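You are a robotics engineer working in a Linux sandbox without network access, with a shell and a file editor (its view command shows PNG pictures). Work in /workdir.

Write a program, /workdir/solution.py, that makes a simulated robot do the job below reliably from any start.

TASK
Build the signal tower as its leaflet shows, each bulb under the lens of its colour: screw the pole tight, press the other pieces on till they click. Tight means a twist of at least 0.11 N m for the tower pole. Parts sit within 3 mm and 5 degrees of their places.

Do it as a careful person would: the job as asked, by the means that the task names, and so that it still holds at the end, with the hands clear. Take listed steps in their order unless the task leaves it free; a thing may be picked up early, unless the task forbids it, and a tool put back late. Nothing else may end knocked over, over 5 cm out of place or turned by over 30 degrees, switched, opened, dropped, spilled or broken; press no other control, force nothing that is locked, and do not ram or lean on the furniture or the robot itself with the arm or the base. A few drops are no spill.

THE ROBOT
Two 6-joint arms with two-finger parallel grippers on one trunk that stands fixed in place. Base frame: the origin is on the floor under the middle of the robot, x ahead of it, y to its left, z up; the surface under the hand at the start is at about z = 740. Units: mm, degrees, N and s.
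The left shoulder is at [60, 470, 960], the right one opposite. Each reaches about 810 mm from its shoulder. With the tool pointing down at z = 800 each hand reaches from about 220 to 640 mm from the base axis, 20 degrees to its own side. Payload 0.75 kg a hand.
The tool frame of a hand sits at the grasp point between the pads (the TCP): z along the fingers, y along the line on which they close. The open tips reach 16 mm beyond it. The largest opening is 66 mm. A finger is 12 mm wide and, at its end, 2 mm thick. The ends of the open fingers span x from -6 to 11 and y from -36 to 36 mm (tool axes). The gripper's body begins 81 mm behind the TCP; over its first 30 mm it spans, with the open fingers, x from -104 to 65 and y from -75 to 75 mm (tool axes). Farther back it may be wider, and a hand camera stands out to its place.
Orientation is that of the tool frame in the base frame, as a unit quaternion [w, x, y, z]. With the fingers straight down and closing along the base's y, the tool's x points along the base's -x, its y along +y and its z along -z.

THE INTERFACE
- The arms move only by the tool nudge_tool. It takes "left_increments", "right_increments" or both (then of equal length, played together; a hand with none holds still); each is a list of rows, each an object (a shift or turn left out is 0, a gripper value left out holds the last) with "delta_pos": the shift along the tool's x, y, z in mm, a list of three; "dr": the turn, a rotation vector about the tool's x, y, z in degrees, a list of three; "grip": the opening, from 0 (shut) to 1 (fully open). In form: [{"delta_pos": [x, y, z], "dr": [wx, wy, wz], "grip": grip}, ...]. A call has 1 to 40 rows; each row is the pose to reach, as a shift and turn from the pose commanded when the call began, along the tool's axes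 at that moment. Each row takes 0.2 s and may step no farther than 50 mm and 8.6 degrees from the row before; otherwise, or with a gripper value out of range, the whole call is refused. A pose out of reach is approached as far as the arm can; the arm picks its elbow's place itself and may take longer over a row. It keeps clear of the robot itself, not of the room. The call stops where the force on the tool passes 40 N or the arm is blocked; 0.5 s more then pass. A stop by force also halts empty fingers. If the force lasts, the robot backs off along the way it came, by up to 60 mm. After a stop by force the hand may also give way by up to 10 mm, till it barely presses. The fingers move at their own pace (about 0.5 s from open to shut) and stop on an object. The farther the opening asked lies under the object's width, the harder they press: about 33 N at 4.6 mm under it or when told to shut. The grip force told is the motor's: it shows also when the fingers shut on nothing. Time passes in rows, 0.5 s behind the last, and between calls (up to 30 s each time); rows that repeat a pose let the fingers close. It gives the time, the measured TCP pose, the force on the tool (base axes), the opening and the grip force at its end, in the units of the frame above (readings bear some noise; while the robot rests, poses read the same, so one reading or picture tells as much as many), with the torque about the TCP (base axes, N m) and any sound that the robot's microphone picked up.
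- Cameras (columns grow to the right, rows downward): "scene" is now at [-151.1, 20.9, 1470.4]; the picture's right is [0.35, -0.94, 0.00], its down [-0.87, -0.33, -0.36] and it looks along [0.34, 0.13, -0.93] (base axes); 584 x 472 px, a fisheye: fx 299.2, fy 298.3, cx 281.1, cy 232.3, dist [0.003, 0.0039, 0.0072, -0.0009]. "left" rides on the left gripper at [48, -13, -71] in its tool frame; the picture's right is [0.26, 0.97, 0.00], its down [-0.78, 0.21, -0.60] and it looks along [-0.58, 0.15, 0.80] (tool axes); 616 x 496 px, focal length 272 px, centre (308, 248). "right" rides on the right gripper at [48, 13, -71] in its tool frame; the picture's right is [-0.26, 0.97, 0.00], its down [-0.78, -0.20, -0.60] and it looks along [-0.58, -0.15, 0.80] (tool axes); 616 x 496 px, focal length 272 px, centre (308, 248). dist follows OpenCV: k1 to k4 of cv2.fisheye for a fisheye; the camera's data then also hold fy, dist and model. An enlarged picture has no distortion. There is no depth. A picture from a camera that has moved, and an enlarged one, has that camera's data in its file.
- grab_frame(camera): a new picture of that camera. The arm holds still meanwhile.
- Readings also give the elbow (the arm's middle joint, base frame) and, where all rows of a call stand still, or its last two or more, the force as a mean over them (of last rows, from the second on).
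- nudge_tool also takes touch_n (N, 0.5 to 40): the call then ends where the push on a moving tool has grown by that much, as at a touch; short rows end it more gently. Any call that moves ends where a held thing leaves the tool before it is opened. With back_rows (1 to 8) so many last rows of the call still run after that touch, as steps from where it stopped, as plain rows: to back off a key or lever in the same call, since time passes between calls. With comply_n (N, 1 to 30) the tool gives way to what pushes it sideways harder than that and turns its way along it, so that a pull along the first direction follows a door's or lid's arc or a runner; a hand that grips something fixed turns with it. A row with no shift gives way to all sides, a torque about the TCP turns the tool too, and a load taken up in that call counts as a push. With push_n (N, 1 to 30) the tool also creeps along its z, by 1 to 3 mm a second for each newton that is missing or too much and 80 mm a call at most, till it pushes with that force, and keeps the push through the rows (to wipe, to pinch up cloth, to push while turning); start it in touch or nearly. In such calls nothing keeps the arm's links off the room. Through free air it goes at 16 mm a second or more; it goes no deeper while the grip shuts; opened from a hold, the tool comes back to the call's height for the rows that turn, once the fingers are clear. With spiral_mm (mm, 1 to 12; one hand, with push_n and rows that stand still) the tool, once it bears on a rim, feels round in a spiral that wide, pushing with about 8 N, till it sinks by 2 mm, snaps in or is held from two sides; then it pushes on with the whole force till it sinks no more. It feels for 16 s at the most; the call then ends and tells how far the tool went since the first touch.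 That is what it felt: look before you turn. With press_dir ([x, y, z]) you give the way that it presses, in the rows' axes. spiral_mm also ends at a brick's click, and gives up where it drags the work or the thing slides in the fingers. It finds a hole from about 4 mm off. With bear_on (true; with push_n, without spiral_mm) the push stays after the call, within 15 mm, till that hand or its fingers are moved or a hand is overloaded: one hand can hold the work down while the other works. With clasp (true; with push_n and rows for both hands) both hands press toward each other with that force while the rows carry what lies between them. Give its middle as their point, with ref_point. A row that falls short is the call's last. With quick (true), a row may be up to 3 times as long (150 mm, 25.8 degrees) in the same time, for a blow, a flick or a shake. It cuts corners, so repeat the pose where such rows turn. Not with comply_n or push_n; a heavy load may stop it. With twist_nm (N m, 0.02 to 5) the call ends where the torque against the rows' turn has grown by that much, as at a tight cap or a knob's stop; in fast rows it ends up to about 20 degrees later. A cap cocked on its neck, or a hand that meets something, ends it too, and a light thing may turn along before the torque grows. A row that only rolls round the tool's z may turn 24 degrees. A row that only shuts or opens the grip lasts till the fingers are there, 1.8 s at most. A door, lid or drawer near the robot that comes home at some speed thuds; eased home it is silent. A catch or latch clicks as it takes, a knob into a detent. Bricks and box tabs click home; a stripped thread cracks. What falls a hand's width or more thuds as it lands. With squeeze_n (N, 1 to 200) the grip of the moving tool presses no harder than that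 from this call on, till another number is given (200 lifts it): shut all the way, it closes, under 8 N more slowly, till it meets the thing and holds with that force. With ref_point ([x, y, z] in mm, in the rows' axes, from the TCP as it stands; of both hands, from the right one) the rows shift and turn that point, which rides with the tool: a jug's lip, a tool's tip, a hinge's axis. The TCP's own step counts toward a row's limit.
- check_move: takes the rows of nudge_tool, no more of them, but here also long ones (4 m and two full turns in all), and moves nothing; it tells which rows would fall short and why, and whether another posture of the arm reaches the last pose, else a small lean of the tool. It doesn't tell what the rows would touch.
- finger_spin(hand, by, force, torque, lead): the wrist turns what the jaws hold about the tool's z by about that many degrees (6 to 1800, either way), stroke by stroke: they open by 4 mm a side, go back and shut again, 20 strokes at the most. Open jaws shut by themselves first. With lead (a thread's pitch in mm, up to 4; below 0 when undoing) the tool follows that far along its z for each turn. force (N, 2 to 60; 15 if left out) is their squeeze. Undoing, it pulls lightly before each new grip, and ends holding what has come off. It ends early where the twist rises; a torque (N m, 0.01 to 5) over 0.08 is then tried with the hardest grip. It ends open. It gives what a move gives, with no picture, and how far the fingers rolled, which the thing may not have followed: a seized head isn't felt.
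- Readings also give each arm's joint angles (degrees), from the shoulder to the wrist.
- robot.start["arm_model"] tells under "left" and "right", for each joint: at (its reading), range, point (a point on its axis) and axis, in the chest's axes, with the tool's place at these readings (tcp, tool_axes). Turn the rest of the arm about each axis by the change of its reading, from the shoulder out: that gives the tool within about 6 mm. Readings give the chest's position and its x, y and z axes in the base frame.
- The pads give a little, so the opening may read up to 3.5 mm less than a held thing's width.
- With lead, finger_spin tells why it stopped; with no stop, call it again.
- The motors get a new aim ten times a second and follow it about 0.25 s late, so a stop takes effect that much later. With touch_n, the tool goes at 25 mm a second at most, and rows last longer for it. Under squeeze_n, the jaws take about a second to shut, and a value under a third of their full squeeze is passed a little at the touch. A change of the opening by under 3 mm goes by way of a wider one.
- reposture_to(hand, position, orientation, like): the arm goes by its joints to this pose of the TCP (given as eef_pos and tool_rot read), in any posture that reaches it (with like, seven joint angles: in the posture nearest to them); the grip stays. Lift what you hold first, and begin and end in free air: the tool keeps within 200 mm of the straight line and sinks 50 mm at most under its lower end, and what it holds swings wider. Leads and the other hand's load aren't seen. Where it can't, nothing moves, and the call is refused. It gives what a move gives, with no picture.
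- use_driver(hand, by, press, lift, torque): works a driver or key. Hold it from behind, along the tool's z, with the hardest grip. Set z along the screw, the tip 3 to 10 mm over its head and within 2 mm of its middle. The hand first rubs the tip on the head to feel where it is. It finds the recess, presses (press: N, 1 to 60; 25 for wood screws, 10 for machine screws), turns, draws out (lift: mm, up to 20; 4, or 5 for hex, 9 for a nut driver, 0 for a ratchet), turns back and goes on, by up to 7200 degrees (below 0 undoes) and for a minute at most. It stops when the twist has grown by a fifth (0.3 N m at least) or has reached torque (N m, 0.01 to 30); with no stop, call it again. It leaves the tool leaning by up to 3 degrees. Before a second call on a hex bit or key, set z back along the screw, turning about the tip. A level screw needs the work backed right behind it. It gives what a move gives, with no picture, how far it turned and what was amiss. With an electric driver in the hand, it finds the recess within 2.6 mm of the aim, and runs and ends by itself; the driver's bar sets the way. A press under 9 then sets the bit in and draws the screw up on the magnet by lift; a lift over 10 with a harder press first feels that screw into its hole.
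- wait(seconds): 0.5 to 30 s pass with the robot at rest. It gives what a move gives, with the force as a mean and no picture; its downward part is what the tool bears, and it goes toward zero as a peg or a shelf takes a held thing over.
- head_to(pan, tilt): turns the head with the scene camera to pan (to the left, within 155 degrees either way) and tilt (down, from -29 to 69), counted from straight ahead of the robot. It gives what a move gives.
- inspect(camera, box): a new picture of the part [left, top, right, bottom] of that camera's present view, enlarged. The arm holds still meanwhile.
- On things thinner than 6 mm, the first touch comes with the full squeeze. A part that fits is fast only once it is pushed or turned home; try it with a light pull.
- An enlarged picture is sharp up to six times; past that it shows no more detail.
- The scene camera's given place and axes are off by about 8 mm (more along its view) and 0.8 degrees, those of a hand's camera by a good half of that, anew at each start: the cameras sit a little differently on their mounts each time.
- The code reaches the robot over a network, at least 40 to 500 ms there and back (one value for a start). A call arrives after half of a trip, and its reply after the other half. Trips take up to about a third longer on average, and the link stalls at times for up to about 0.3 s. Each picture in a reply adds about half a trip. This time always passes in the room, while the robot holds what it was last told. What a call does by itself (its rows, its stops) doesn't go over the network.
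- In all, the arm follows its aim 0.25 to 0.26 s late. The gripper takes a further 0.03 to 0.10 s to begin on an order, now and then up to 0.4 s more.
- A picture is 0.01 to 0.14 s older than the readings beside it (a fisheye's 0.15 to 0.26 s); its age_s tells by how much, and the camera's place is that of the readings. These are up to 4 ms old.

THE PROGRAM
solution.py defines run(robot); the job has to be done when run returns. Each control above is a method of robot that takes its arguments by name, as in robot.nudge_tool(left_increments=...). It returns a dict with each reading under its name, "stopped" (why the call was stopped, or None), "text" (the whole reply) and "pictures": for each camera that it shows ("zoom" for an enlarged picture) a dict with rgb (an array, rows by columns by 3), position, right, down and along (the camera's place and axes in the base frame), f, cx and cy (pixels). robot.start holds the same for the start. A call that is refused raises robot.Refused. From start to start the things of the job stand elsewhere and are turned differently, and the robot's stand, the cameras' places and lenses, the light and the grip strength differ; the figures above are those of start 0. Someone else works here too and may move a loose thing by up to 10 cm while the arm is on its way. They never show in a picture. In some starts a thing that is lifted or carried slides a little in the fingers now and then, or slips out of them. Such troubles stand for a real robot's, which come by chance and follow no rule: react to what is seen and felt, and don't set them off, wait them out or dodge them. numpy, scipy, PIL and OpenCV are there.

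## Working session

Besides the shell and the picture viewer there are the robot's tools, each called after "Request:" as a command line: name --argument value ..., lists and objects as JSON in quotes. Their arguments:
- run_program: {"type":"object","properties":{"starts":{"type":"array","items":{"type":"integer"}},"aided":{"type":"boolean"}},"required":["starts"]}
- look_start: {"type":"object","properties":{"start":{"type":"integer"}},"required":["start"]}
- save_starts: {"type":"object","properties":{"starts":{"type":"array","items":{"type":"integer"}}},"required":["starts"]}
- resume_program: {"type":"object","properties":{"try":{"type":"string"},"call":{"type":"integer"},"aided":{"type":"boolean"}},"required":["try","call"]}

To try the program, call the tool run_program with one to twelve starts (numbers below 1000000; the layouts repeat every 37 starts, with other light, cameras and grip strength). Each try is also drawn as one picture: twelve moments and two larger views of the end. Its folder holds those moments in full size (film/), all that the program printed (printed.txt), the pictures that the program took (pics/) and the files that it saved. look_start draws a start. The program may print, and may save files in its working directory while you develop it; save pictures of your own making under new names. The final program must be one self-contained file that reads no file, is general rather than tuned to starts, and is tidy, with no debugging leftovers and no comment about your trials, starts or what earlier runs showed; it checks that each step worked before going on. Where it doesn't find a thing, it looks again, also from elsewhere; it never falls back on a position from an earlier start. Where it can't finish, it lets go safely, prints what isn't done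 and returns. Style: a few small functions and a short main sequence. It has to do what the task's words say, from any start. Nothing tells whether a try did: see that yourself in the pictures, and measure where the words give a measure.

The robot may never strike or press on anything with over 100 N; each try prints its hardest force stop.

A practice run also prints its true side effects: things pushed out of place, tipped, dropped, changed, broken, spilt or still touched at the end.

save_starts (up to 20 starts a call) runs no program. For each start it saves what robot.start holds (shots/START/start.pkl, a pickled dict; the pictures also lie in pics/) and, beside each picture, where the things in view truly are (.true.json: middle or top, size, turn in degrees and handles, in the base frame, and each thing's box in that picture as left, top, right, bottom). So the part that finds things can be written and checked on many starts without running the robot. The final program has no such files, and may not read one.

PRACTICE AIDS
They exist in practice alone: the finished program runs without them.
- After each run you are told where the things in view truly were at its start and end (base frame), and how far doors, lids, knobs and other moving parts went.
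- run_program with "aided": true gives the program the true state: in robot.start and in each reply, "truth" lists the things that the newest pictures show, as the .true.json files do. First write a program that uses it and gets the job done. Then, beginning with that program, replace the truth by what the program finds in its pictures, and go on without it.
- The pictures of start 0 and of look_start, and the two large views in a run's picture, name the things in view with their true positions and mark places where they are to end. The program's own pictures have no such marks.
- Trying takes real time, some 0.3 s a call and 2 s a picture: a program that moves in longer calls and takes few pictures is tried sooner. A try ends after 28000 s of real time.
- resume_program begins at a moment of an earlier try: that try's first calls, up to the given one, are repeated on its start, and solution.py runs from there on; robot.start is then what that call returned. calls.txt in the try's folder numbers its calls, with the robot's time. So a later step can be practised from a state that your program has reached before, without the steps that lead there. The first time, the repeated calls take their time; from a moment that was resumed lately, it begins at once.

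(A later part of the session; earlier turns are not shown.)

```bash
cd /workdir; cat dev/src/i_skills.py dev/src/j_site.py
```

```text
# ---------------------------------------------------------------- picking up and setting down

GOOD_FIT, SURE_FIT = 0.33, 0.48


def sight(hand, part, base, spread, axis=UP):
    """Finds a resting part near base with the hand's camera and levels the hand by it. Gives its base and axis."""
    bottom, radius, height = part.shape.bulk(base, axis)
    view = hand.look((bottom - 0.5 * spread * UP, radius + spread + 6, height + spread))
    fit = locate(view, part.shape, base, axis, spread, np.interp(spread, (10, 20, 35, 40), (1.5, 3, 3, 6)))
    if fit.score < GOOD_FIT or angle_between(fit.axis, axis) > 12:
        raise Trouble(f'the {part.name} is not where it was')
    axis = same_tilt(fit.axis, axis)
    return hand.level_by(fit, axis), axis


def close_on(bench, hand, part, axes):
    """Steers the hand round the part and shuts it."""
    planned = axis = bench.axes[part.name]
    base = part.shape.resting(bench.place_of(part), axis)
    bench.only(hand)
    hand.misses.append(axes)
    pose = grasp_pose(part, base, axes, axis)
    travel(hand, approach(pose), bench.posts(), grip=1)
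    clear = TABLE_Z + part.shape.bulk(base, axis)[2] - pose[0][2] + 28
    for spread, gap, tolerance in ((35, clear + 6, 2.5), (10, clear - 10, 2.5), (6, 10, 3), (6, 0, 2)):
        base, axis = sight(hand, part, base, spread, axis)
        pose = drawn_back(grasp_pose(part, base, align(planned, axis) @ axes, axis), gap)
        hand.settle(pose, tolerance, run_in=gap > clear)
        if distance(hand.read[0], pose[0]) > 15:
            raise Trouble(f'the {hand.side} hand does not get to the {part.name}')
    hand.note_held(base, axis)
    hand.grip(0, squeeze_n=FIRM)
    if abs(hand.width + 1 - part.width) > 4:
        raise Trouble(f'the fingers missed the {part.name}')
    hand.misses.clear()


def sight_held(hand, part, *bodies):
    """Sees anew how the part sits between the fingers, where it may have slid down. Gives the view."""
    (base, axis), fits = hand.held, []
    bottom, radius, height = part.shape.bulk(base, axis)
    view = hand.look((bottom - 25 * UP, radius + 12, height + 33), *bodies)
    for slide in np.arange(0, part.shape.height - part.hold + 12, 11):
        fits.append(locate(view, part.shape, base - slide * UP, axis, 8))
        if fits[-1].score > SURE_FIT:
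            break
    fit = max(fits, key=lambda one: one.score)
    if fit.score < GOOD_FIT or hand.width < part.width - 6:
        raise Trouble(f'the {part.name} is not in the fingers as it should be')
    hand.note_held(fit.base, fit.axis)
    view.covers.append(part.shape.cover(fit.base, fit.axis))
    return view


def pick(bench, hand, part, axes):
    bench.suspects.add(part.name)
    close_on(bench, hand, part, axes)
    hand.load = part
    hand.rise(35)
    sight_held(hand, part)


def carrying(hand, base, axes, axis=UP):
    """The pose, near to these axes, that holds the load with this base and axis."""
    axes = align(axes @ hand.grasped[1], axis) @ axes
    return base - axes @ hand.grasped[0], axes


def set_down(bench, hand, spot, axes, axis=UP):
    """Lowers the load till the table stops it, and lets go."""
    part = hand.load
    base = part.shape.resting(spot, axis)
    travel(hand, carrying(hand, base + 55 * UP, axes, axis), bench.posts(part.name), may_stop=True)
    bench.places[part.name], bench.axes[part.name] = spot, axis
    with suppress(Trouble):
        sight_held(hand, part)
        hand.settle(carrying(hand, base + 22 * UP, axes, axis), 2)
    for _ in range(15):
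        before = hand.read[0][2]
        hand.press(raised(hand.aim, -6), 0, may_stop=True)
        if before - hand.read[0][2] < 2:
            break
    hand.let_go()
    hand.rise(70)


def way_distance(points, start, end):
    along = np.clip((points - start) @ (end - start) / max(distance(start, end) ** 2, 1), 0, 1)
    return distance(points, start + np.multiply.outer(along, end - start))


def free_spots(bench, part):
    """Places on the table with room for the part and the fingers, off the tower's site and the foot's way there."""
    spots = GRID[::4, ::4].reshape(-1, 3) + bench.offset
    posts = bench.posts(part.name)
    room = (distance(spots[:, None, :2], posts[:, :2]) - posts[:, 2]).min(1) - part.shape.radius
    way = way_distance(spots, bench.places.get('foot', bench.site), bench.site)
    return spots[(room > 30) & (bench.room_at(spots) > 50) & (way > 105) & (distance(spots, bench.site) > 140)
                 & (np.abs(spots[:, 1]) < 360) & (spots[:, 0] < 600)]


def mounting_plan(bench, part, place):
    """The best grasp for mounting the part from this place, when its turn has come."""
    earlier = PARTS[:PARTS.index(part)]
    posts = np.vstack([bench.posts(part.name, *(one.name for one in earlier)), tower_posts(bench.site, len(earlier))])
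    return plan_grasp(bench.hands, part, place, posts, lambda hand, lean: mounting_cost(hand, part, bench.site, lean))


def relay_plan(bench, part):
    """A grasp, a free spot and the axes there, to bring a part to where it is out of the way and easy to mount."""
    place, posts, spots = bench.place_of(part), bench.posts(part.name), free_spots(bench, part)
    builders = [hand for hand in bench.hands if min(mounting_cost(hand, part, bench.site, lean) for lean in (0, 16, 32)) < 4]
    stretch = np.min([np.abs(hand.radial(spots) - 460) for hand in builders or bench.hands], axis=0)
    ranks, best = distance(spots, place) + 4 * np.maximum(stretch - 90, 0), (np.inf, None)
    for _ in range(14):
        if best[0] < 6 or not np.isfinite(ranks).any():
            break
        spot = spots[ranks.argmin()]
        ranks[distance(spots, spot) < 40] = np.inf
        later = mounting_plan(bench, part, spot).cost
        if later < best[0]:
            plan = plan_grasp(bench.hands, part, place, posts,
                              lambda hand, lean: 0.04 * abs(lean - 8) + best_grasp(hand, part, spot, lean, posts, 6)[0])
            if later + plan.cost < best[0]:
                best = later + plan.cost, (plan, spot, best_grasp(plan.hand, part, spot, plan.lean, posts)[1])
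    return best


def move_aside(bench, part):
    cost, found = relay_plan(bench, part)
    if cost > 60:
        raise Trouble(f'there is no way to move the {part.name} aside')
    plan, spot, axes = found
    pick(bench, plan.hand, part, plan.axes)
    set_down(bench, plan.hand, spot, axes)
    bench.suspects.discard(part.name)


def spots_near(bench, part):
    """The part's own place, then free ones ever farther from it."""
    spots, chosen = free_spots(bench, part), [bench.place_of(part)]
    for spot in spots[np.argsort(distance(spots, chosen[0]))]:
        if distance(chosen, spot).min() > 20 + 0.2 * distance(spot, chosen[0]):
            chosen.append(spot)
    return chosen[:30]


def put_back(bench, hand):
    """Sets the load down on the nearest free place that the hand reaches."""
    part, posts = hand.load, bench.posts(hand.load.name)
    lean = np.clip(-np.degrees(np.arctan2(hand.grasped[1][0], -hand.grasped[1][2])), -40, 48)
    for limit, spot in product((EASY, 60), spots_near(bench, part)):
        axes = best_grasp(hand, part, spot, lean, posts, limit)[1]
        if axes is not None:
            return set_down(bench, hand, spot, axes, axes @ hand.grasped[1])
    raise Trouble(f'there is no room to put the {part.name} back')


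# ---------------------------------------------------------------- standing a fallen part up

def fallen_grasps(bench, part):
    """The ways to grip a fallen part across its axis: the cost, the hand, its axes, its lean and the part's lean."""
    place, axis, posts = bench.place_of(part), bench.axes[part.name], bench.posts(part.name)
    headings = np.degrees(np.arctan2(axis[1], axis[0])) + np.arange(0, 360, 180 if axis[2] > -0.99 else 30)
    for hand, heading, lean in product(bench.hands, headings, (0, -20, 20, -35, -40, -45, 40, 45, 50)):
        axes, (x, _, z) = tool_axes(heading, lean), axis @ leaning(heading, 0)
        yield grasp_cost(hand, part, place, axes, posts, axis), hand, axes, lean, np.degrees(np.arctan2(-x, z))


def turning_plan(bench, part):
    """A grasp, and the way to set the part down: about upright if that can be, else across the arm, ready for that."""
    posts, spots, best = bench.posts(part.name), spots_near(bench, part), (75, None)
    grasps = sorted(fallen_grasps(bench, part), key=lambda grasp: grasp[0])
    for (goal, detour), (cost, hand, axes, lean, tilt) in product(((10, 0), (-10, 0), (90, 25), (-90, 25)), grasps):
        lean = (lean + goal - tilt + 180) % 360 - 180
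        offsets = (90, -90) if detour else (0, 45, -45, 90, -90, 135, -135)
        for spot, offset in product(spots, offsets) if abs(lean) < 51 else ():
            heading = hand.heading(spot) + offset
            total = cost + detour + 0.01 * distance(spot, spots[0]) + 0.05 * max(0, abs(hand.radial(spot) - 470) - 50)
            if total + 2 < best[0]:
                ending = spot, tool_axes(heading, lean), leaning(heading, goal) @ UP
                total += grasp_cost(hand, part, spot, ending[1], posts, ending[2])
                best = min(best, (total, (hand, axes, ending)), key=lambda plan: plan[0])
    if best[1] is None:
        raise Trouble(f'there is no way to stand the {part.name} up')
    return best[1]


def stand_up(bench, part):
    """Looks closely at how a part rests, and turns it by a quarter at a time till it is upright."""
    for _ in range(5):
        bench.look_from_hand(bench.place_of(part), 85, [part])
        if bench.axes[part.name][2] > 0.95:
            bench.axes[part.name] = UP
            return bench.suspects.discard(part.name)
        hand, axes, ending = turning_plan(bench, part)
        pick(bench, hand, part, axes)
        set_down(bench, hand, *ending)
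    raise Trouble(f'the {part.name} does not stay upright')


# ---------------------------------------------------------------- bringing the foot to where the arms can build on it

UPRIGHT_REACH = 574  # from a shoulder, for a hand that points straight down


def in_the_way(bench, site):
    """The loose parts that the foot would run into on its way to the site."""
    foot = bench.place_of(PARTS[0])
    return [part for part in bench.loose if part.name in bench.places and distance(site, foot) > 1
            and way_distance(bench.places[part.name], foot, site) < FOOT.radius + part.shape.radius + 14]


def choose_site(bench):
    """A place that one hand reaches pointing straight down and the other leaning, with few parts in the way."""
    foot, spots = bench.place_of(PARTS[0]), GRID[::2, ::2].reshape(-1, 3) + bench.offset
    spots = np.vstack([foot, spots[bench.room_at(spots) > FOOT.radius + 10]])
    near, far = np.sort([hand.radial(spots) for hand in bench.hands], axis=0)
    places = np.array([bench.places[part.name] for part in bench.loose if part.name in bench.places] + [np.zeros(3)])

    def cost(k):
        crowding = np.clip((125 - distance(places, spots[k])) / 12, 0, 3).sum()
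        dragging = (k > 0) * (8 + 0.02 * distance(spots[k], foot))
        return dragging + 5 * len(in_the_way(bench, spots[k])) + crowding + 0.0025 * max(0, far[k] - 560) ** 2

    return spots[min(np.flatnonzero((near < UPRIGHT_REACH - 8) & (far < 760)), key=cost, default=0)]


def drag_plan(bench):
    foot, posts = bench.place_of(PARTS[0]), bench.posts('foot')
    stations = [foot + share * (bench.site - foot) for share in (0.35, 0.7, 1)]
    return plan_grasp(bench.hands, PARTS[0], foot, posts, lambda hand, lean: 0.05 * lean + max(
        grasp_cost(hand, PARTS[0], spot, tool_axes(hand.heading(spot), lean), posts) for spot in stations))


def drag_foot(bench, plan):
    """The foot is too heavy to lift, so a hand slides it along by its hexagon."""
    hand = plan.hand
    close_on(bench, hand, PARTS[0], plan.axes)
    hand.play([raised(hand.aim, 15)])
    for _ in range(4):
        base = hand.held[0]
        missing = (bench.site - base) * [1, 1, 0]
        if np.linalg.norm(missing) < 6:
            break
        spin = turn((hand.heading(bench.site) - hand.heading(base)) * UP)
        hand.play(straight(hand.aim, (hand.aim[0] + missing, spin @ hand.aim[1]), 8, 2))
    bench.places['foot'] = on_table(hand.held[0])
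    hand.let_go()
    hand.rise(60)
    sight_tower(bench, hand, plan.lean, 35)


def foot_is_placed(bench):
    foot = bench.place_of(PARTS[0])
    return distance(foot, bench.site) < 20 and min(hand.radial(foot) for hand in bench.hands) < UPRIGHT_REACH + 6


def place_foot(bench):
    bench.site = choose_site(bench)
    if not foot_is_placed(bench):
        for part in in_the_way(bench, bench.site):
            move_aside(bench, part)
        plan = drag_plan(bench)
        if plan.cost > 60:
            raise Trouble('no hand can slide the foot nearer')
        drag_foot(bench, plan)
    if not foot_is_placed(bench):
        raise Trouble('the foot is out of reach')
    bench.site = bench.place_of(PARTS[0])


def clear_site(bench):
    """Moves the parts aside that would be hard to get at once the tower stands tall."""
    for part in bench.loose:
        if part.name in bench.places and distance(bench.places[part.name], bench.site) < 190:
            cost = mounting_plan(bench, part, bench.places[part.name]).cost
            if cost > EASY and relay_plan(bench, part)[0] < cost:
                move_aside(bench, part)
```

```bash
cd /workdir; cat dev/src/k_mount.py dev/src/z_main.py dev/tail.py
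```

```text
# ---------------------------------------------------------------- putting a part on the tower

POLE_THREAD = 7.0  # how far the pole goes down on its thread


def sight_tower(bench, hand, lean, spread):
    """Finds the tower with the empty hand's camera, from above and a little in front."""
    tower, base = bench.tower, bench.place_of(PARTS[0])
    if hand.sighting:
        hand.error = hand.sighting[1]
    position = base + (tower.shape.height + 45) * UP - (35 + lean) * unit((base - hand.shoulder) * [1, 1, 0])
    bench.only(hand)
    travel(hand, (position, tool_axes(hand.heading(base), min(lean, 24))), bench.posts(), grip=1)
    base = spot_upright(hand, tower, base, spread)
    hand.sighting, bench.watcher, bench.places['foot'] = (base, hand.error), hand, on_table(base)


def sight_with_tower(hand, part, spread):
    """Fits the part between the fingers and the tower under it in one picture. Gives the tower's base."""
    tower, base = tower_shape(PARTS.index(part)), hand.sighting[0]
    low = tower.height - 70 if tower.height > 140 else 0
    view = sight_held(hand, part, (base + (low - spread / 2) * UP, (28 if low else FOOT.radius) + spread, tower.height - low))
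    fit = locate(view, tower, base, UP, spread, 1.0)
    if fit.score < GOOD_FIT:
        raise Trouble(f'the tower is not seen under the {part.name}')
    base = hand.level_by(fit)
    hand.sighting = base, hand.error
    return base


def line_up(hand, axes):
    """Steers the load till it is seen on the tower's axis, just over where the two meet."""
    part = hand.load
    for spread, gap in [(14, 12), (5, 3)] + [(3, 3)] * 4:
        entry = sight_with_tower(hand, part, spread) + (part.seat + part.entry + gap) * UP
        if np.linalg.norm((entry - hand.held[0]) * [1, 1, 0.3]) < 0.9 and angle_between(hand.held[1], UP) < 1.3:
            break
        hand.settle(carrying(hand, entry, axes), 0.8 if gap < 5 else 2)


def press_home(hand):
    """Presses the load down, harder by steps, and tells whether it went home. Pole and collar only slip on."""
    part, snaps = hand.load, hand.snaps
    seat = hand.sighting[0][2] + part.seat + POLE_THREAD * (part.shape is POLE)
    seated = raised(hand.aim, seat - hand.held[0][2])
    for force in (0, 3, 7, 12, 18, 24)[:5 if part.shape is BULB else 6]:
        stopped = hand.press(seated, force, may_stop=True)
        gap = hand.held[0][2] - seat
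        if hand.snaps > snaps or (part.shape in (POLE, COLLAR) and gap < 2.5):
            return True
        if stopped or (force >= 12 and gap > min(part.entry - 2.5, 6)):
            break
    hand.press(seated, 0, may_stop=True)
    return hand.snaps > snaps


def seat_miss(hand, part, height=0.0):
    """How far the part is seen off its place on the tower, by the hand that is open round it."""
    hand.note_held(hand.sighting[0] + (part.seat + height) * UP, UP)
    base = sight_with_tower(hand, part, 8)
    return hand.held[0] - base - part.seat * UP


def is_centred(hand, part):
    with suppress(Trouble):
        return np.linalg.norm(seat_miss(hand, part)) < 2


def put_on(bench, hand, lean):
    """Carries the load over the tower and presses it home. The collar has play, and is set anew till it is centred."""
    part, (base, hand.error) = hand.load, hand.sighting
    axes = tool_axes(hand.heading(base), lean)
    travel(hand, carrying(hand, base + (part.seat + safe_gap(part)) * UP, axes), bench.posts(part.name))
    for left in reversed(range(4)):
        line_up(hand, axes)
        if press_home(hand):
            hand.let_go()
            if part.shape is not COLLAR or is_centred(hand, part) or not left:
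                return
            hand.grip(0)
            hand.load = part
        hand.rise(25)
    raise Trouble(f'the {part.name} does not go on')


def mount(bench, part):
    bench.site = bench.place_of(PARTS[0])
    plan = mounting_plan(bench, part, bench.place_of(part))
    if plan.cost > EASY and relay_plan(bench, part)[0] < plan.cost - 4:
        move_aside(bench, part)
        plan = mounting_plan(bench, part, bench.place_of(part))
    if plan.cost > 60:
        raise Trouble(f'no hand can bring the {part.name} to the tower')
    if bench.watcher is not plan.hand:
        sight_tower(bench, plan.hand, plan.lean, 30)
    pick(bench, plan.hand, part, plan.axes)
    put_on(bench, plan.hand, plan.lean)
    bench.built += 1
    plan.hand.rise(60)


# ---------------------------------------------------------------- screwing the pole tight

STROKE = -150, 120  # the wrist's roll from and to
TIGHT = 0.14  # N m: the 0.11 asked for and some to spare


def roll_of(hand):
    return joints_for(hand.shoulder, *hand.aim)[5]


def roll_lag(hand):
    return roll_of(hand) - joints_for(hand.shoulder, *hand.read)[5]


def firm_up(hand, level):
    """Turns on slowly, pressing the foot ever harder on the table. The soft roll joint's lag tells the twist."""
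    lags = []
    for force in (8, 13, 18):
        hand.press(rolled(level, roll_of(hand)), force)
        hand.roll(10, 3)
        lags.append(roll_lag(hand))
    hand.press(rolled(level, roll_of(hand)), 0)
    hand.grip(1)
    hand.roll(8, 3)
    idle = roll_lag(hand)
    hand.aim = rolled(hand.aim, FRICTION[5] - idle)  # a stop leaves the command a little off the pose that is read
    return STIFFNESS[5] * np.radians(max(lags) - idle)


def reach_round_pole(bench, hand):
    """Brings the open fingers round the pole on its stud, and gives how far the pole has yet to go down."""
    pole, height = PARTS[2], POLE_THREAD / 2
    sight_tower(bench, hand, 0, 20)
    for gap, tolerance in ((35, 2), (10, 1.5), (0, 0.8)):
        base = hand.sighting[0]
        hand.settle(raised(grasp_pose(pole, base + (pole.seat + height) * UP, tool_axes(hand.heading(base), 0)), gap), tolerance)
        height = seat_miss(hand, pole, height)[2]
    return height


def screw_tight(bench):
    """Turns the pole down stroke by stroke, till it stands on the hexagon and takes a firm twist."""
    hand = min(bench.hands, key=lambda one: one.radial(bench.place_of(PARTS[0])))
    height = reach_round_pole(bench, hand)
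    rest = rolled(hand.aim, -roll_of(hand))
    for stroke in range(12):
        level = raised(rest, -min(stroke, height))
        hand.roll(STROKE[0] - roll_of(hand), 23)
        hand.grip(0, squeeze_n=200)
        hand.press(rolled(level, STROKE[0]), 10)
        if hand.roll(STROKE[1] - STROKE[0], 15, twist_nm=0.14, may_stop=True) or stroke > height:
            twist = firm_up(hand, level)
            hand.roll(-roll_of(hand), 23)
            if twist > TIGHT and seat_miss(hand, PARTS[2])[2] < 1.5:
                return hand.rise(60)
        else:
            hand.press(rolled(level, roll_of(hand)), 0)
            hand.grip(0.65)
    raise Trouble('the pole does not come tight')


# ---------------------------------------------------------------- pressing a joint home again

SIDE_LEAN, SIDE_START = 78, 85


def side_pose(part, base, axes):
    return base + (part.seat + min(18, part.shape.height / 2)) * UP - axes @ PAD, axes


def side_plan(bench, part):
    """The hand and the axes that best reach a part of the finished tower from the side."""
    base, posts = bench.place_of(PARTS[0]), bench.posts('foot')

    def cost(plan):
        pose = side_pose(part, base, plan[1])
        path = [pose] + [raised(drawn_back(pose, SIDE_START), height) for height in (0, 100)]
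        bend, wrist = joints_for(plan[0].shoulder, *pose)[4], drawn_back(path[1], WRIST_TO_TCP)[0]
        return sum(strain(plan[0], step) for step in path) + max(0, 30 - clearance(plan[0], path, posts)) \
            + 0.05 * abs(bend - 70) + 0.02 * max(0, 230 - wrist[0]) \
            + 4 * sum(np.allclose(plan[1], other, atol=0.3) for other in plan[0].misses)

    return min(((hand, tool_axes(hand.heading(base) + offset, SIDE_LEAN))
                for hand in bench.hands for offset in range(-120, 121, 10)), key=cost)


def bear(hand, way, snaps):
    """Pushes down (1) or pulls up (-1) ever harder, till the hand has heard more snaps than these or has moved."""
    rest = hand.read
    for force in range(3, 34, 3):
        if hand.snaps == snaps and way * (rest[0][2] - hand.read[0][2]) < 4:
            hand.press(rest, way * force)


def press_from_side(bench, part):
    """Grips a part of the tower lightly from the side and presses it down."""
    (hand, axes), base = side_plan(bench, part), bench.place_of(PARTS[0])
    bench.only(hand)
    hand.misses.append(axes)
    travel(hand, drawn_back(side_pose(part, base, axes), SIDE_START), bench.posts(), grip=1)
    for spread, gap, tolerance in ((30, 55, 3), (10, 35, 2), (6, 18, 2), (5, 0, 1.5), (4, 0, 1)):
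        base = spot_upright(hand, bench.tower, base, spread)
        hand.settle(drawn_back(side_pose(part, base, axes), gap), tolerance, run_in=False)
    snaps = hand.snaps
    hand.grip(0, squeeze_n=10)
    for way in (1, -1, 1):
        bear(hand, way, snaps)
    hand.let_go()
    hand.glide(drawn_back(hand.read, SIDE_START))


def make_fast(bench):
    """Pressing on top can pop a joint below, mostly the housing's. Those are pressed home again."""
    housing, upper = PARTS[3], [part for part in PARTS[4:] if part.shape is not BULB]
    for part in [housing] * 3 + upper + [housing] * 2:
        if bench.open_joints > 0:
            press_from_side(bench, part)
    if bench.open_joints > 0:
        raise Trouble('a joint of the tower is not fast')


# ---------------------------------------------------------------- the job

def take_stock(bench):
    """Finds everything, and learns from a hand's look at the foot how far the head camera is off."""
    bench.survey()
    foot = bench.place_of(PARTS[0])
    sight_tower(bench, min(bench.hands, key=lambda hand: hand.radial(foot)), 24, 45)
    bench.shift_by(bench.places['foot'] - foot)


def empty_hands(bench):
    """Stands what a hand carries on the table, lets go of anything else and draws back."""
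    for hand in bench.hands:
        if hand.load and hand.width > 5:
            hand.rise(50)
            with suppress(Trouble, bench.robot.Refused):
                put_back(bench, hand)
        hand.let_go()
        hand.glide(drawn_back(hand.read, 50))


def attempt(bench, step, *arguments):
    """Does a step. After a trouble it empties the hands, looks at everything anew and tries again."""
    for tries in range(4):
        try:
            if tries:
                bench.watcher = None
                bench.survey()
            return step(bench, *arguments)
        except (Trouble, bench.robot.Refused) as trouble:
            print(f'Trouble: {trouble}.')
            empty_hands(bench)
    raise Trouble(f'{step.__name__} failed')


def run(robot):
    bench = Bench(robot)
    try:
        for step in (take_stock, place_foot, clear_site):
            attempt(bench, step)
        for part in PARTS[1:]:
            attempt(bench, mount, part)
            if part.shape is POLE:
                attempt(bench, screw_tight)
        attempt(bench, make_fast)
        print('The signal tower is built.')
    except Trouble as trouble:
        print(f'Not done: {trouble}. Not mounted: {", ".join(part.name for part in bench.loose) or "nothing"}.')
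    with suppress(Trouble):
        bench.park()


# ======== dev harness
import time as _time, traceback as _tb, pickle as _pk
cv2.setNumThreads(1)
np.set_printoptions(suppress=True, precision=1, linewidth=250)
_F = open('log.txt', 'w', buffering=1); _S = dict(n=0, t=0, truth={}, k=0, hand=None, bench=None)
_TN = {'foot': 'tower foot', 'collar': 'foot collar', 'pole': 'tower pole', 'housing': 'terminal housing', 'buzzer': 'tower buzzer', 'cover': 'top cover'}
def _log(*a): print('#%d t%.0f c%.0f' % (_S['n'], _S['t'], _time.process_time()), *a, file=_F)
_print = print
def print(*a, **k):
    if 'file' not in k: _log('PRINT', *a)
    _print(*a, **k)
def _tr(name):
    t = _S['truth'].get(_TN.get(name, name))
    return '' if not t else '%s(%d %d %d t%d)' % (name, *t['centre'][:2], t['foot_top_z'][0], t['tilt'])
class _Proxy:
    def __init__(s, r): s._r, s.start, s.Refused = r, r.start, r.Refused
    def __getattr__(s, name):
        def call(**kw):
            try: r = getattr(s._r, name)(**kw)
            except s.Refused as e: _log('REFUSED', name, e); raise
            _S['n'] += 1; _S['t'] = r.get('t', _S['t'])
            if r.get('pictures'): _S['truth'] = {t['name']: t for t in r.get('truth') or []}
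            extra = [l[:200] for l in r['text'].split('\n') if l and not l.startswith(('t:', 'left_', 'right_', 'chest', 'head pan', 'left joints', 'right joints', 'stops so far'))]
            if (name == 'nudge_tool' and (extra or r['stopped'])) or 'heard' in r['text']: _log('   !!', name if name != 'nudge_tool' else '', (r['stopped'] or '')[:70], [e for e in extra if not e.startswith('stopped')])
            if name == 'nudge_tool': _S['reply'] = r
            if name == 'inspect' and kw['camera'] != 'scene':
                h = _S['hand']; e0, a0 = camera_of(h.lens); p0 = np.array(s.start[h.side + '_eef_pos']); R0 = Rotation.from_quat(np.roll(s.start[h.side + '_tool_rot'], -1)).as_matrix()
                e, a = camera_of(r['pictures']['zoom']); d = e - h.read[0] - h.read[1] @ R0.T @ (e0 - p0); w = turn_vector(a @ (h.read[1] @ R0.T @ a0).T)
                if np.linalg.norm(d) > 0.5 or np.linalg.norm(w) > 0.3: _log('   DRIFT', d, w)
            return r
        return call
_locate = locate
def locate(view, shape, base, axis, spread, tilt=3.0):
    fit = _locate(view, shape, base, axis, spread, tilt)
    if _S.get('quiet'): return fit
    name = [p.name.split()[-1] for p in PARTS if p.shape is shape][:1] or ['tower']
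    _S['k'] += 1; who = _S.get('part')
    _log('   fit', name[0], 'sc %.2f' % fit.score, 'moved', fit.base + pivot_height(shape) * fit.axis - base - pivot_height(shape) * axis, 'tilt %.1f' % angle_between(fit.axis, axis), 'base', fit.base, _tr('foot' if name[0] in ('tower', 'foot') else who if who and who.endswith(name[0]) else name[0]))
    im = getattr(view, '_im', None)
    if im is None: im = view._im = (255 * (view.rgb[..., ::-1] / 255.) ** 0.65).astype(np.uint8)
    P = shape.outline(fit.base, fit.axis, view.eye, 1.5)[0]; P = P[view.uncovered(P)]
    for u, v in view.pixels(P):
        if abs(u) < 3000 and abs(v) < 3000: cv2.circle(im, (int(u * 16), int(v * 16)), 12, (0, 255, 255) if name[0] in ('tower', 'foot') else (255, 0, 255), -1, cv2.LINE_AA, 4)
    cv2.putText(im, '#%d %.2f' % (_S['n'], fit.score), (4, 40 if name[0] in ('tower', 'foot') else 20), 0, 0.6, (0, 0, 255), 2)
    cv2.imwrite('fit%04d.jpg' % _S['n'], im, [cv2.IMWRITE_JPEG_QUALITY, 85])
    _VIEWS.append(dict(n=_S['n'], eye=view.eye, axes=view.axes, name=name[0], base=base, axis=axis, spread=spread, tilt=tilt, fit=tuple(fit), built=_S['bench'].built, pose=_S['hand'].pose, width=_S['hand'].width, part=who))
    return fit
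_VIEWS = []
_find_parts = find_parts
def find_parts(view, maps, parts):
    _S['quiet'] = True
    try: found = _find_parts(view, maps, parts)
    finally: _S['quiet'] = False
    im = (255 * (view.rgb[..., ::-1] / 255.) ** 0.7).astype(np.uint8)
    for p in parts:
        if p.name in found:
            for u, v in view.pixels(p.shape.outline(found[p.name], UP, view.eye, 2)[0]): cv2.circle(im, (int(u), int(v)), 1, (255, 0, 255), -1)
    cv2.imwrite('find%04d.jpg' % _S['n'], im)
    _log('found', {k: v[:2].round() for k, v in found.items()}, 'missing', [p.name for p in parts if p.name not in found])
    return found
def _short(a):
    if isinstance(a, Part): return a.name
    if isinstance(a, Hand): return a.side
    if isinstance(a, Plan): return '%s lean %s cost %.1f' % (a.hand and a.hand.side, a.lean, a.cost)
    if isinstance(a, np.ndarray): return str(a) if a.ndim == 1 else 'R'
    if isinstance(a, float): return '%.3f' % a
    if isinstance(a, (int, float, bool, str)) or a is None: return str(a)
    return ''
def _wrap(name, after=False):
    f = globals()[name]
    def g(*a, **k):
        for x in a:
            if isinstance(x, Part) and name in ('close_on', 'mount', 'press_from_side'): _S['part'] = x.name
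        if not after: _log(name.upper(), *map(_short, a))
        r = f(*a, **k)
        if after: _log(name.upper(), *map(_short, a), '->', _short(r), _tr(_S.get('part', '')), _tr('foot'))
        return r
    globals()[name] = g
for _n in 'mount move_aside drag_foot pick set_down sight_tower put_on screw_tight empty_hands put_back press_from_side make_fast'.split(): _wrap(_n)
for _n in 'seat_miss press_home choose_site firm_up'.split(): _wrap(_n, True)
def _wrapm(name, text):
    f = getattr(Hand, name)
    def g(s, *a, **k):
        _S['hand'] = s; n = _S['n']; r = f(s, *a, **k)
        if text: _log('  ', name, s.side[0], text(s, a, _S['n'] - n))
        return r
    setattr(Hand, name, g)
_force = lambda s: 'F %s T %s' % (np.array(_S['reply'][s.side + '_wrist_force']), _S['reply'][s.side + '_torque'])
_wrapm('look', None)
_wrapm('settle', lambda s, a, n: 'n%d miss %s lag %s' % (n, a[0][0] - s.read[0], s.aim[0] - s.read[0]))
_wrapm('press', lambda s, a, n: '%sN read %s held %s %s' % (a[1], s.read[0], s.held[0] if s.grasped else '', _force(s)))
_wrapm('grip', lambda s, a, n: '%s w %.1f gf %s read %s' % (a[0], s.width, _S['reply'][s.side + '_grip_force'], s.read[0]))
_wrapm('roll', lambda s, a, n: '%.0f -> %.0f lag %.1f read %s %s' % (a[0], roll_of(s), roll_of(s) - joints_for(s.shoulder, *s.read)[5], s.read[0], _force(s)))
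_wrapm('glide', lambda s, a, n: 'miss %s turn %s' % (a[0][0] - s.read[0], turn_vector(a[0][1] @ s.read[1].T)))
_wrapm('level_by', lambda s, a, n: 'E %s' % turn_vector(s.error))
_MOVES = []
_send = Hand.send
def _sendlog(s, poses, *a, **k):
    import sys as _sys
    before = s.aim, s.read; t0 = _S['t']
    try: return _send(s, poses, *a, **k)
    finally:
        f = _sys._getframe(1); chain = []
        while f and len(chain) < 7: chain.append(f.f_code.co_name); f = f.f_back
        _MOVES.append(dict(n=_S['n'], t0=t0, t=_S['t'], side=s.side, before=before, poses=poses, aim=s.aim, read=s.read, load=s.load and s.load.name, chain=chain, F=_S.get('reply', {}).get(s.side + '_wrist_force')))
Hand.send = _sendlog
_binit = Bench.__init__
def _bi(s, robot): _S['bench'] = s; _binit(s, robot)
Bench.__init__ = _bi
_run = run
def run(robot):
    try: _run(_Proxy(robot))
    except Exception: _log(_tb.format_exc()); _print('CRASH', _tb.format_exc().splitlines()[-1])
    finally: _pk.dump(_VIEWS, open('views.pkl', 'wb')); _pk.dump(_MOVES, open('moves.pkl', 'wb')); _log('END')
```

```bash
cd /workdir; grep -n "def spot_upright" -A12 dev/src_027/i_skills.py; grep -h "pop" -B3 -A2 runs/027_start*/log.txt | cut -c1-210 | head -90
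```

```text
6:def spot_upright(hand, part, base, spread):
7-    """Finds an upright part near base with the hand's camera, levels the hand by it and gives its place."""
8-    view = hand.look((base - 0.5 * spread * UP, part.shape.radius + spread + 6, part.shape.height + spread))
9-    fit = locate(view, part.shape, base, UP, spread, 3.0 if spread > 15 else 1.5)
10-    if fit.score < GOOD_FIT or angle_between(fit.axis, UP) > 10:
11-        raise Trouble(f'the {part.name} is not where it was')
12-    return hand.level_by(fit)
13-
14-
15-def close_on(bench, hand, part, axes):
16-    """Steers the hand round the part and shuts it."""
17-    base = bench.place_of(part)
18-    bench.only(hand)
#311 t574 c90    fit tower sc 0.67 moved [ 0.2 -0.  -0. ] tilt 0.0 base [383.  -16.4 739.2] foot(383 -17 740 t0)
#311 t574 c90    level_by l E [-1.   0.5  0. ]
#312 t576 c90    press l 0N read [383.4 -17.3 961.4] held [382.9 -16.7 937.2] F [ 3.7 -6.6  7. ] T [0.23, 0.22, 0.02]
#313 t578 c90    !!   ['heard: snap, pop']
#313 t578 c90    press l 3N read [384.2 -17.4 960.1] held [383.7 -16.9 935.9] F [  9.8 -15.2  15.2] T [0.15, 0.15, 0.02]
#313 t578 c90 PRESS_HOME left -> True red bulb(383 -17 945 t2) foot(383 -17 740 t0)
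--
#318 t624 c153    fit bulb sc 0.61 moved [ 0.1  0.3 -0. ] tilt 0.3 base [420.3  43.3 905.5] amber bulb(420 41 907 t1)
#318 t624 c153    fit tower sc 0.57 moved [0.  0.1 0.2] tilt 0.0 base [419.6  42.8 737.4] foot(419 41 740 t0)
#318 t624 c153    level_by l E [-1.   0.2  0. ]
#319 t627 c153    !!   ['heard: pop, snap']
#319 t627 c153    press l 0N read [419.6  43.8 918.3] held [420.6  42.6 894.3] F [ 2.5 -2.7  5.2] T [0.18, 0.23, -0.03]
#319 t627 c153 PRESS_HOME left -> True amber bulb(420 41 907 t1) foot(419 41 740 t0)
--
#237 t421 c64    fit tower sc 0.58 moved [-0.2  0.3  0.2] tilt 0.0 base [414.1  37.2 738.7] foot(414 35 740 t0)
#237 t421 c64    level_by l E [-1.3 -0.2  0. ]
#238 t424 c64    press l 0N read [415.1  36.  920.1] held [414.3  36.8 896.6] F [ 0.6 -0.9  6.5] T [0.3, 0.26, 0.03]
#239 t425 c64    !!   ['heard: snap, pop']
#239 t425 c64    press l 3N read [415.4  36.1 918.6] held [414.8  36.8 895.1] F [-4.8  5.7  7.6] T [-0.33, -0.34, 0.01]
#239 t425 c64 PRESS_HOME left -> True amber bulb(414 35 907 t2) foot(414 35 740 t0)
--
#301 t543 c87    fit bulb sc 0.68 moved [ 0.4  0.1 -0.2] tilt 0.1 base [317.8  -2.8 906.9] amber bulb(319 -1 906 t3)
#301 t543 c88    fit tower sc 0.64 moved [ 0.1 -0.2  0.2] tilt 0.0 base [317.   -2.9 739.3] foot(318 0 740 t0)
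#301 t543 c88    level_by l E [-2.2  2.6 -0. ]
#302 t546 c88    !!   ['heard: pop']
#302 t546 c88    press l 0N read [318.1  -4.7 926.5] held [318.3  -5.1 903.4] F [ 0.8 -2.3 10.1] T [0.28, 0.17, 0.01]
#303 t547 c88    !!   ['heard: snap']
--
#230 t422 c74    !!   ['heard: snap']
#230 t422 c74    press r 3N read [419.7 -28.7 878.5] held [417.7 -31.2 855.8] F [-3.2 -5.7  6. ] T [0.29, -0.14, 0.07]
#230 t422 c74 PRESS_HOME right -> True green bulb(418 -32 868 t0) foot(418 -32 740 t0)
#231 t423 c74    !!   ['heard: pop']
#232 t424 c74    grip r 1 w 65.6 gf 0.1 read [419.5 -29.6 879.2]
#233 t426 c74    glide r miss [-0.5  0.4 -2.3] turn [0.2 0.1 0.1]
--
#385 t714 c133    settle r n3 miss [-0.3 -0.7  0.3] lag [-1.5  0.9 -8.8]
#386 t715 c133    press r 0N read [419.4 -32.6 964.2] held [418.7 -33.5 932.4] F [2.3 1.8 4.2] T [-0.19, 0.16, -0.01]
#387 t716 c133    press r 3N read [419.4 -32.7 962.9] held [418.7 -33.6 931.1] F [2.8 1.7 7.2] T [-0.08, 0.12, 0.01]
#388 t718 c133    !!   ['heard: snap, pop']
#388 t718 c133    press r 7N read [418.8 -33.7 961.3] held [417.9 -34.7 929.5] F [-3.8 -6.4  4.9] T [0.36, -0.32, -0.02]
#388 t718 c133 PRESS_HOME right -> True red lens(418 -33 939 t0) foot(418 -32 740 t0)
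--
#490 t897 c171    press l -9N read [399.6 -36.3 822.2] held [391.8 -53.6 808.9] F [-0.8  0.2 -8.4] T [0.08, -0.14, 0.37]
#491 t898 c171    press l -12N read [398.2 -35.9 822.8] held [390.2 -53.2 809.6] F [-6.8  5.4 -8.4] T [0.28, -0.22, 0.23]
#492 t899 c171    press l -15N read [397.5 -36.1 824.2] held [389.5 -53.4 811.1] F [ -0.2   0.4 -12. ] T [0.31, -0.23, 0.21]
#493 t900 c171    !!   ['heard: pop']
#493 t900 c171    press l -18N read [396.5 -39.  834.1] held [388.1 -56.6 821.6] F [-5.4  4.  -9.5] T [0.06, -0.09, 0.37]
#494 t903 c171    press l 3N read [395.4 -38.5 831. ] held [387.1 -56.  818.3] F [-3.3  3.2  1.8] T [-0.23, 0.12, -0.12]
--
#536 t981 c188    grip r 0 w 48.6 gf 10.1 read [406.2 -34.7 864.3]
#537 t982 c188    press r 3N read [406.2 -34.7 864.3] held [397.4 -19.5 849.7] F [-7.4 -4.8  3.1] T [0.05, -0.1, -0.17]
#538 t983 c188    press r 6N read [406.3 -34.6 864.3] held [397.5 -19.5 849.7] F [-0.7 -3.4  6. ] T [-0.01, 0.08, 0.3]
#539 t984 c188    !!   ['heard: pop']
#539 t984 c188    press r 9N read [406.5 -34.5 863.7] held [397.6 -19.4 849. ] F [-3.  -2.7 10.6] T [0.06, 0.19, 0.25]
#540 t986 c188    press r 12N read [406.8 -33.3 862.3] held [398.1 -18.3 847.5] F [ 1.9 -1.2 11.9] T [0.03, 0.28, 0.34]
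--
#557 t1021 c198    level_by r E [-0.1  2.3  0. ]
#560 t1024 c198    settle r n3 miss [-0.6 -1.5 -0.3] lag [-0.5 -2.6 -9.9]
#561 t1027 c198    grip r 0 w 48.3 gf 9.8 read [409.9 -24.2 918.6]
#562 t1028 c198    !!   ['heard: pop']
#562 t1028 c198    press r 3N read [409.9 -23.6 918.2] held [427.5 -23.5 903.6] F [1.7 7.3 1.4] T [0.01, -0.11, -0.26]
#563 t1029 c198    press r 6N read [409.8 -23.5 918.2] held [427.4 -23.4 903.6] F [-0.2  0.3  5.2] T [-0.1, -0.25, -0.11]
--
#706 t1292 c247    press r 15N read [403.3 -28.4 828.1] held [400.6 -11.6 812.9] F [ 1.6  3.  11.2] T [0.28, 0.08, 0.24]
#707 t1294 c247    press r -3N read [402.8 -30.4 825.2] held [400.  -13.7 809.9] F [ 1.  -0.6 -5.6] T [-0.3, -0.18, -0.04]
#708 t1296 c247    press r -6N read [402.1 -29.7 826.6] held [399.1 -12.9 811.4] F [ 0.  -1.1 -8.5] T [-0.35, -0.2, -0.11]
#709 t1297 c247    !!   ['heard: pop']
#709 t1297 c247    press r -9N read [401.3 -28.7 832.2] held [398.1 -11.6 817.4] F [-5.3 -5.9 -4.1] T [-0.26, -0.11, -0.17]
#710 t1299 c247    press r 3N read [400.9 -28.9 829.8] held [397.7 -12.  814.8] F [-1.5 -2.1  0.5] T [0.23, 0.11, 0.12]
--
#825 t1503 c284    press r 9N read [395.8 -29.3 873.7] held [413.1 -28.8 858.8] F [2.8 0.9 8.2] T [-0.01, 0.12, 0.17]
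#826 t1504 c284    press r 12N read [396.3 -29.4 872.3] held [413.4 -28.8 857.3] F [2.9 2.9 7.9] T [-0.13, -0.34, -0.16]
#827 t1506 c284    press r -3N read [396.4 -29.6 871.9] held [413.5 -29.  856.9] F [-0.3  2.5 -5.2] T [0.13, 0.06, 0.06]
#828 t1507 c284    !!   ['heard: pop']
#828 t1507 c284    press r -6N read [396.2 -30.4 875.2] held [413.6 -29.9 860.4] F [ 0.2 -1.5 -4.3] T [0.07, 0.31, 0.16]
#829 t1508 c284    press r -9N read [397.5 -30.7 878.3] held [415.1 -30.3 863.8] F [ 0.9  2.7 -6.6] T [0.03, 0.31, 0.13]
--
#848 t1550 c295    grip l 0 w 48.2 gf 9.0 read [396.2 -50.7 927.4]
#849 t1551 c295    press l 3N read [396.2 -50.5 927.1] held [415.1 -48.7 913.9] F [-0.1  3.3  4.1] T [-0.04, -0.05, -0.08]
#850 t1552 c295    press l 6N read [396.1 -50.3 926.5] held [415.  -48.5 913.3] F [-0.8  1.4  6.6] T [0.01, -0.14, 0.25]
#851 t1553 c295    !!   ['heard: pop']
#851 t1553 c295    press l 9N read [396.2 -51.2 924.9] held [415.  -49.5 911.6] F [-0.3  1.   8.7] T [0.11, -0.05, 0.21]
#852 t1555 c295    press l 12N read [397.1 -50.3 920.1] held [415.8 -48.5 906.6] F [-2.3 11.2  9.9] T [0.02, -0.06, -0.01]
--
#898 t1644 c314    press l 3N read [396.3 -48.  998.5] held [414.6 -52.9 985.2] F [ 1.4 -2.1  2.7] T [-0.03, -0.07, -0.07]
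#899 t1645 c314    press l 6N read [395.9 -48.9 998.4] held [414.2 -53.8 985.1] F [ 2.3 -5.8  6. ] T [0.01, -0.25, 0.32]
#900 t1646 c314    press l 9N read [395.9 -48.7 998.3] held [414.2 -53.6 985. ] F [ 1.8 -0.7  9.2] T [-0.01, -0.23, 0.1]
#901 t1648 c314    !!   ['heard: pop']
#901 t1648 c314    press l 12N read [395.7 -50.1 996.4] held [413.8 -55.2 983. ] F [ 1.2 -2.4 10.9] T [0.0, -0.25, 0.15]
#902 t1649 c314    press l 15N read [395.9 -49.6 994.8] held [414.  -54.6 981.2] F [ 0.5  1.1 14.5] T [-0.04, -0.09, 0.16]
```

```bash
cd /workdir; grep -oh "heard[^]]*" runs/0[12]*_start*/log.txt | sort | uniq -c | sort -rn | head -30; grep -h "PRESS_FROM_SIDE\|MAKE_FAST" -c runs/027_start*/log.txt | xargs; sed -n '/MOUNT collar/,/MOUNT housing/p' runs/027_start1/log.txt | cut -c1-200 | grep -v level_by | head -100
```

```text
    185 heard: snap'
     31 heard: pop'
     11 heard: snap, pop'
      3 heard: pop, snap'
      2 heard: thud'
      1 heard: thud, thud, thud, thud'
      1 heard: snap, snap, pop'
      1 heard: pop', 'stopped in row 4 (left hand): the force on the tool passed its limit at 40 N (the readings are from after the stop); the commanded pose is now the measured one'
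4 2 0 2 44 2 8 1 2 2
```

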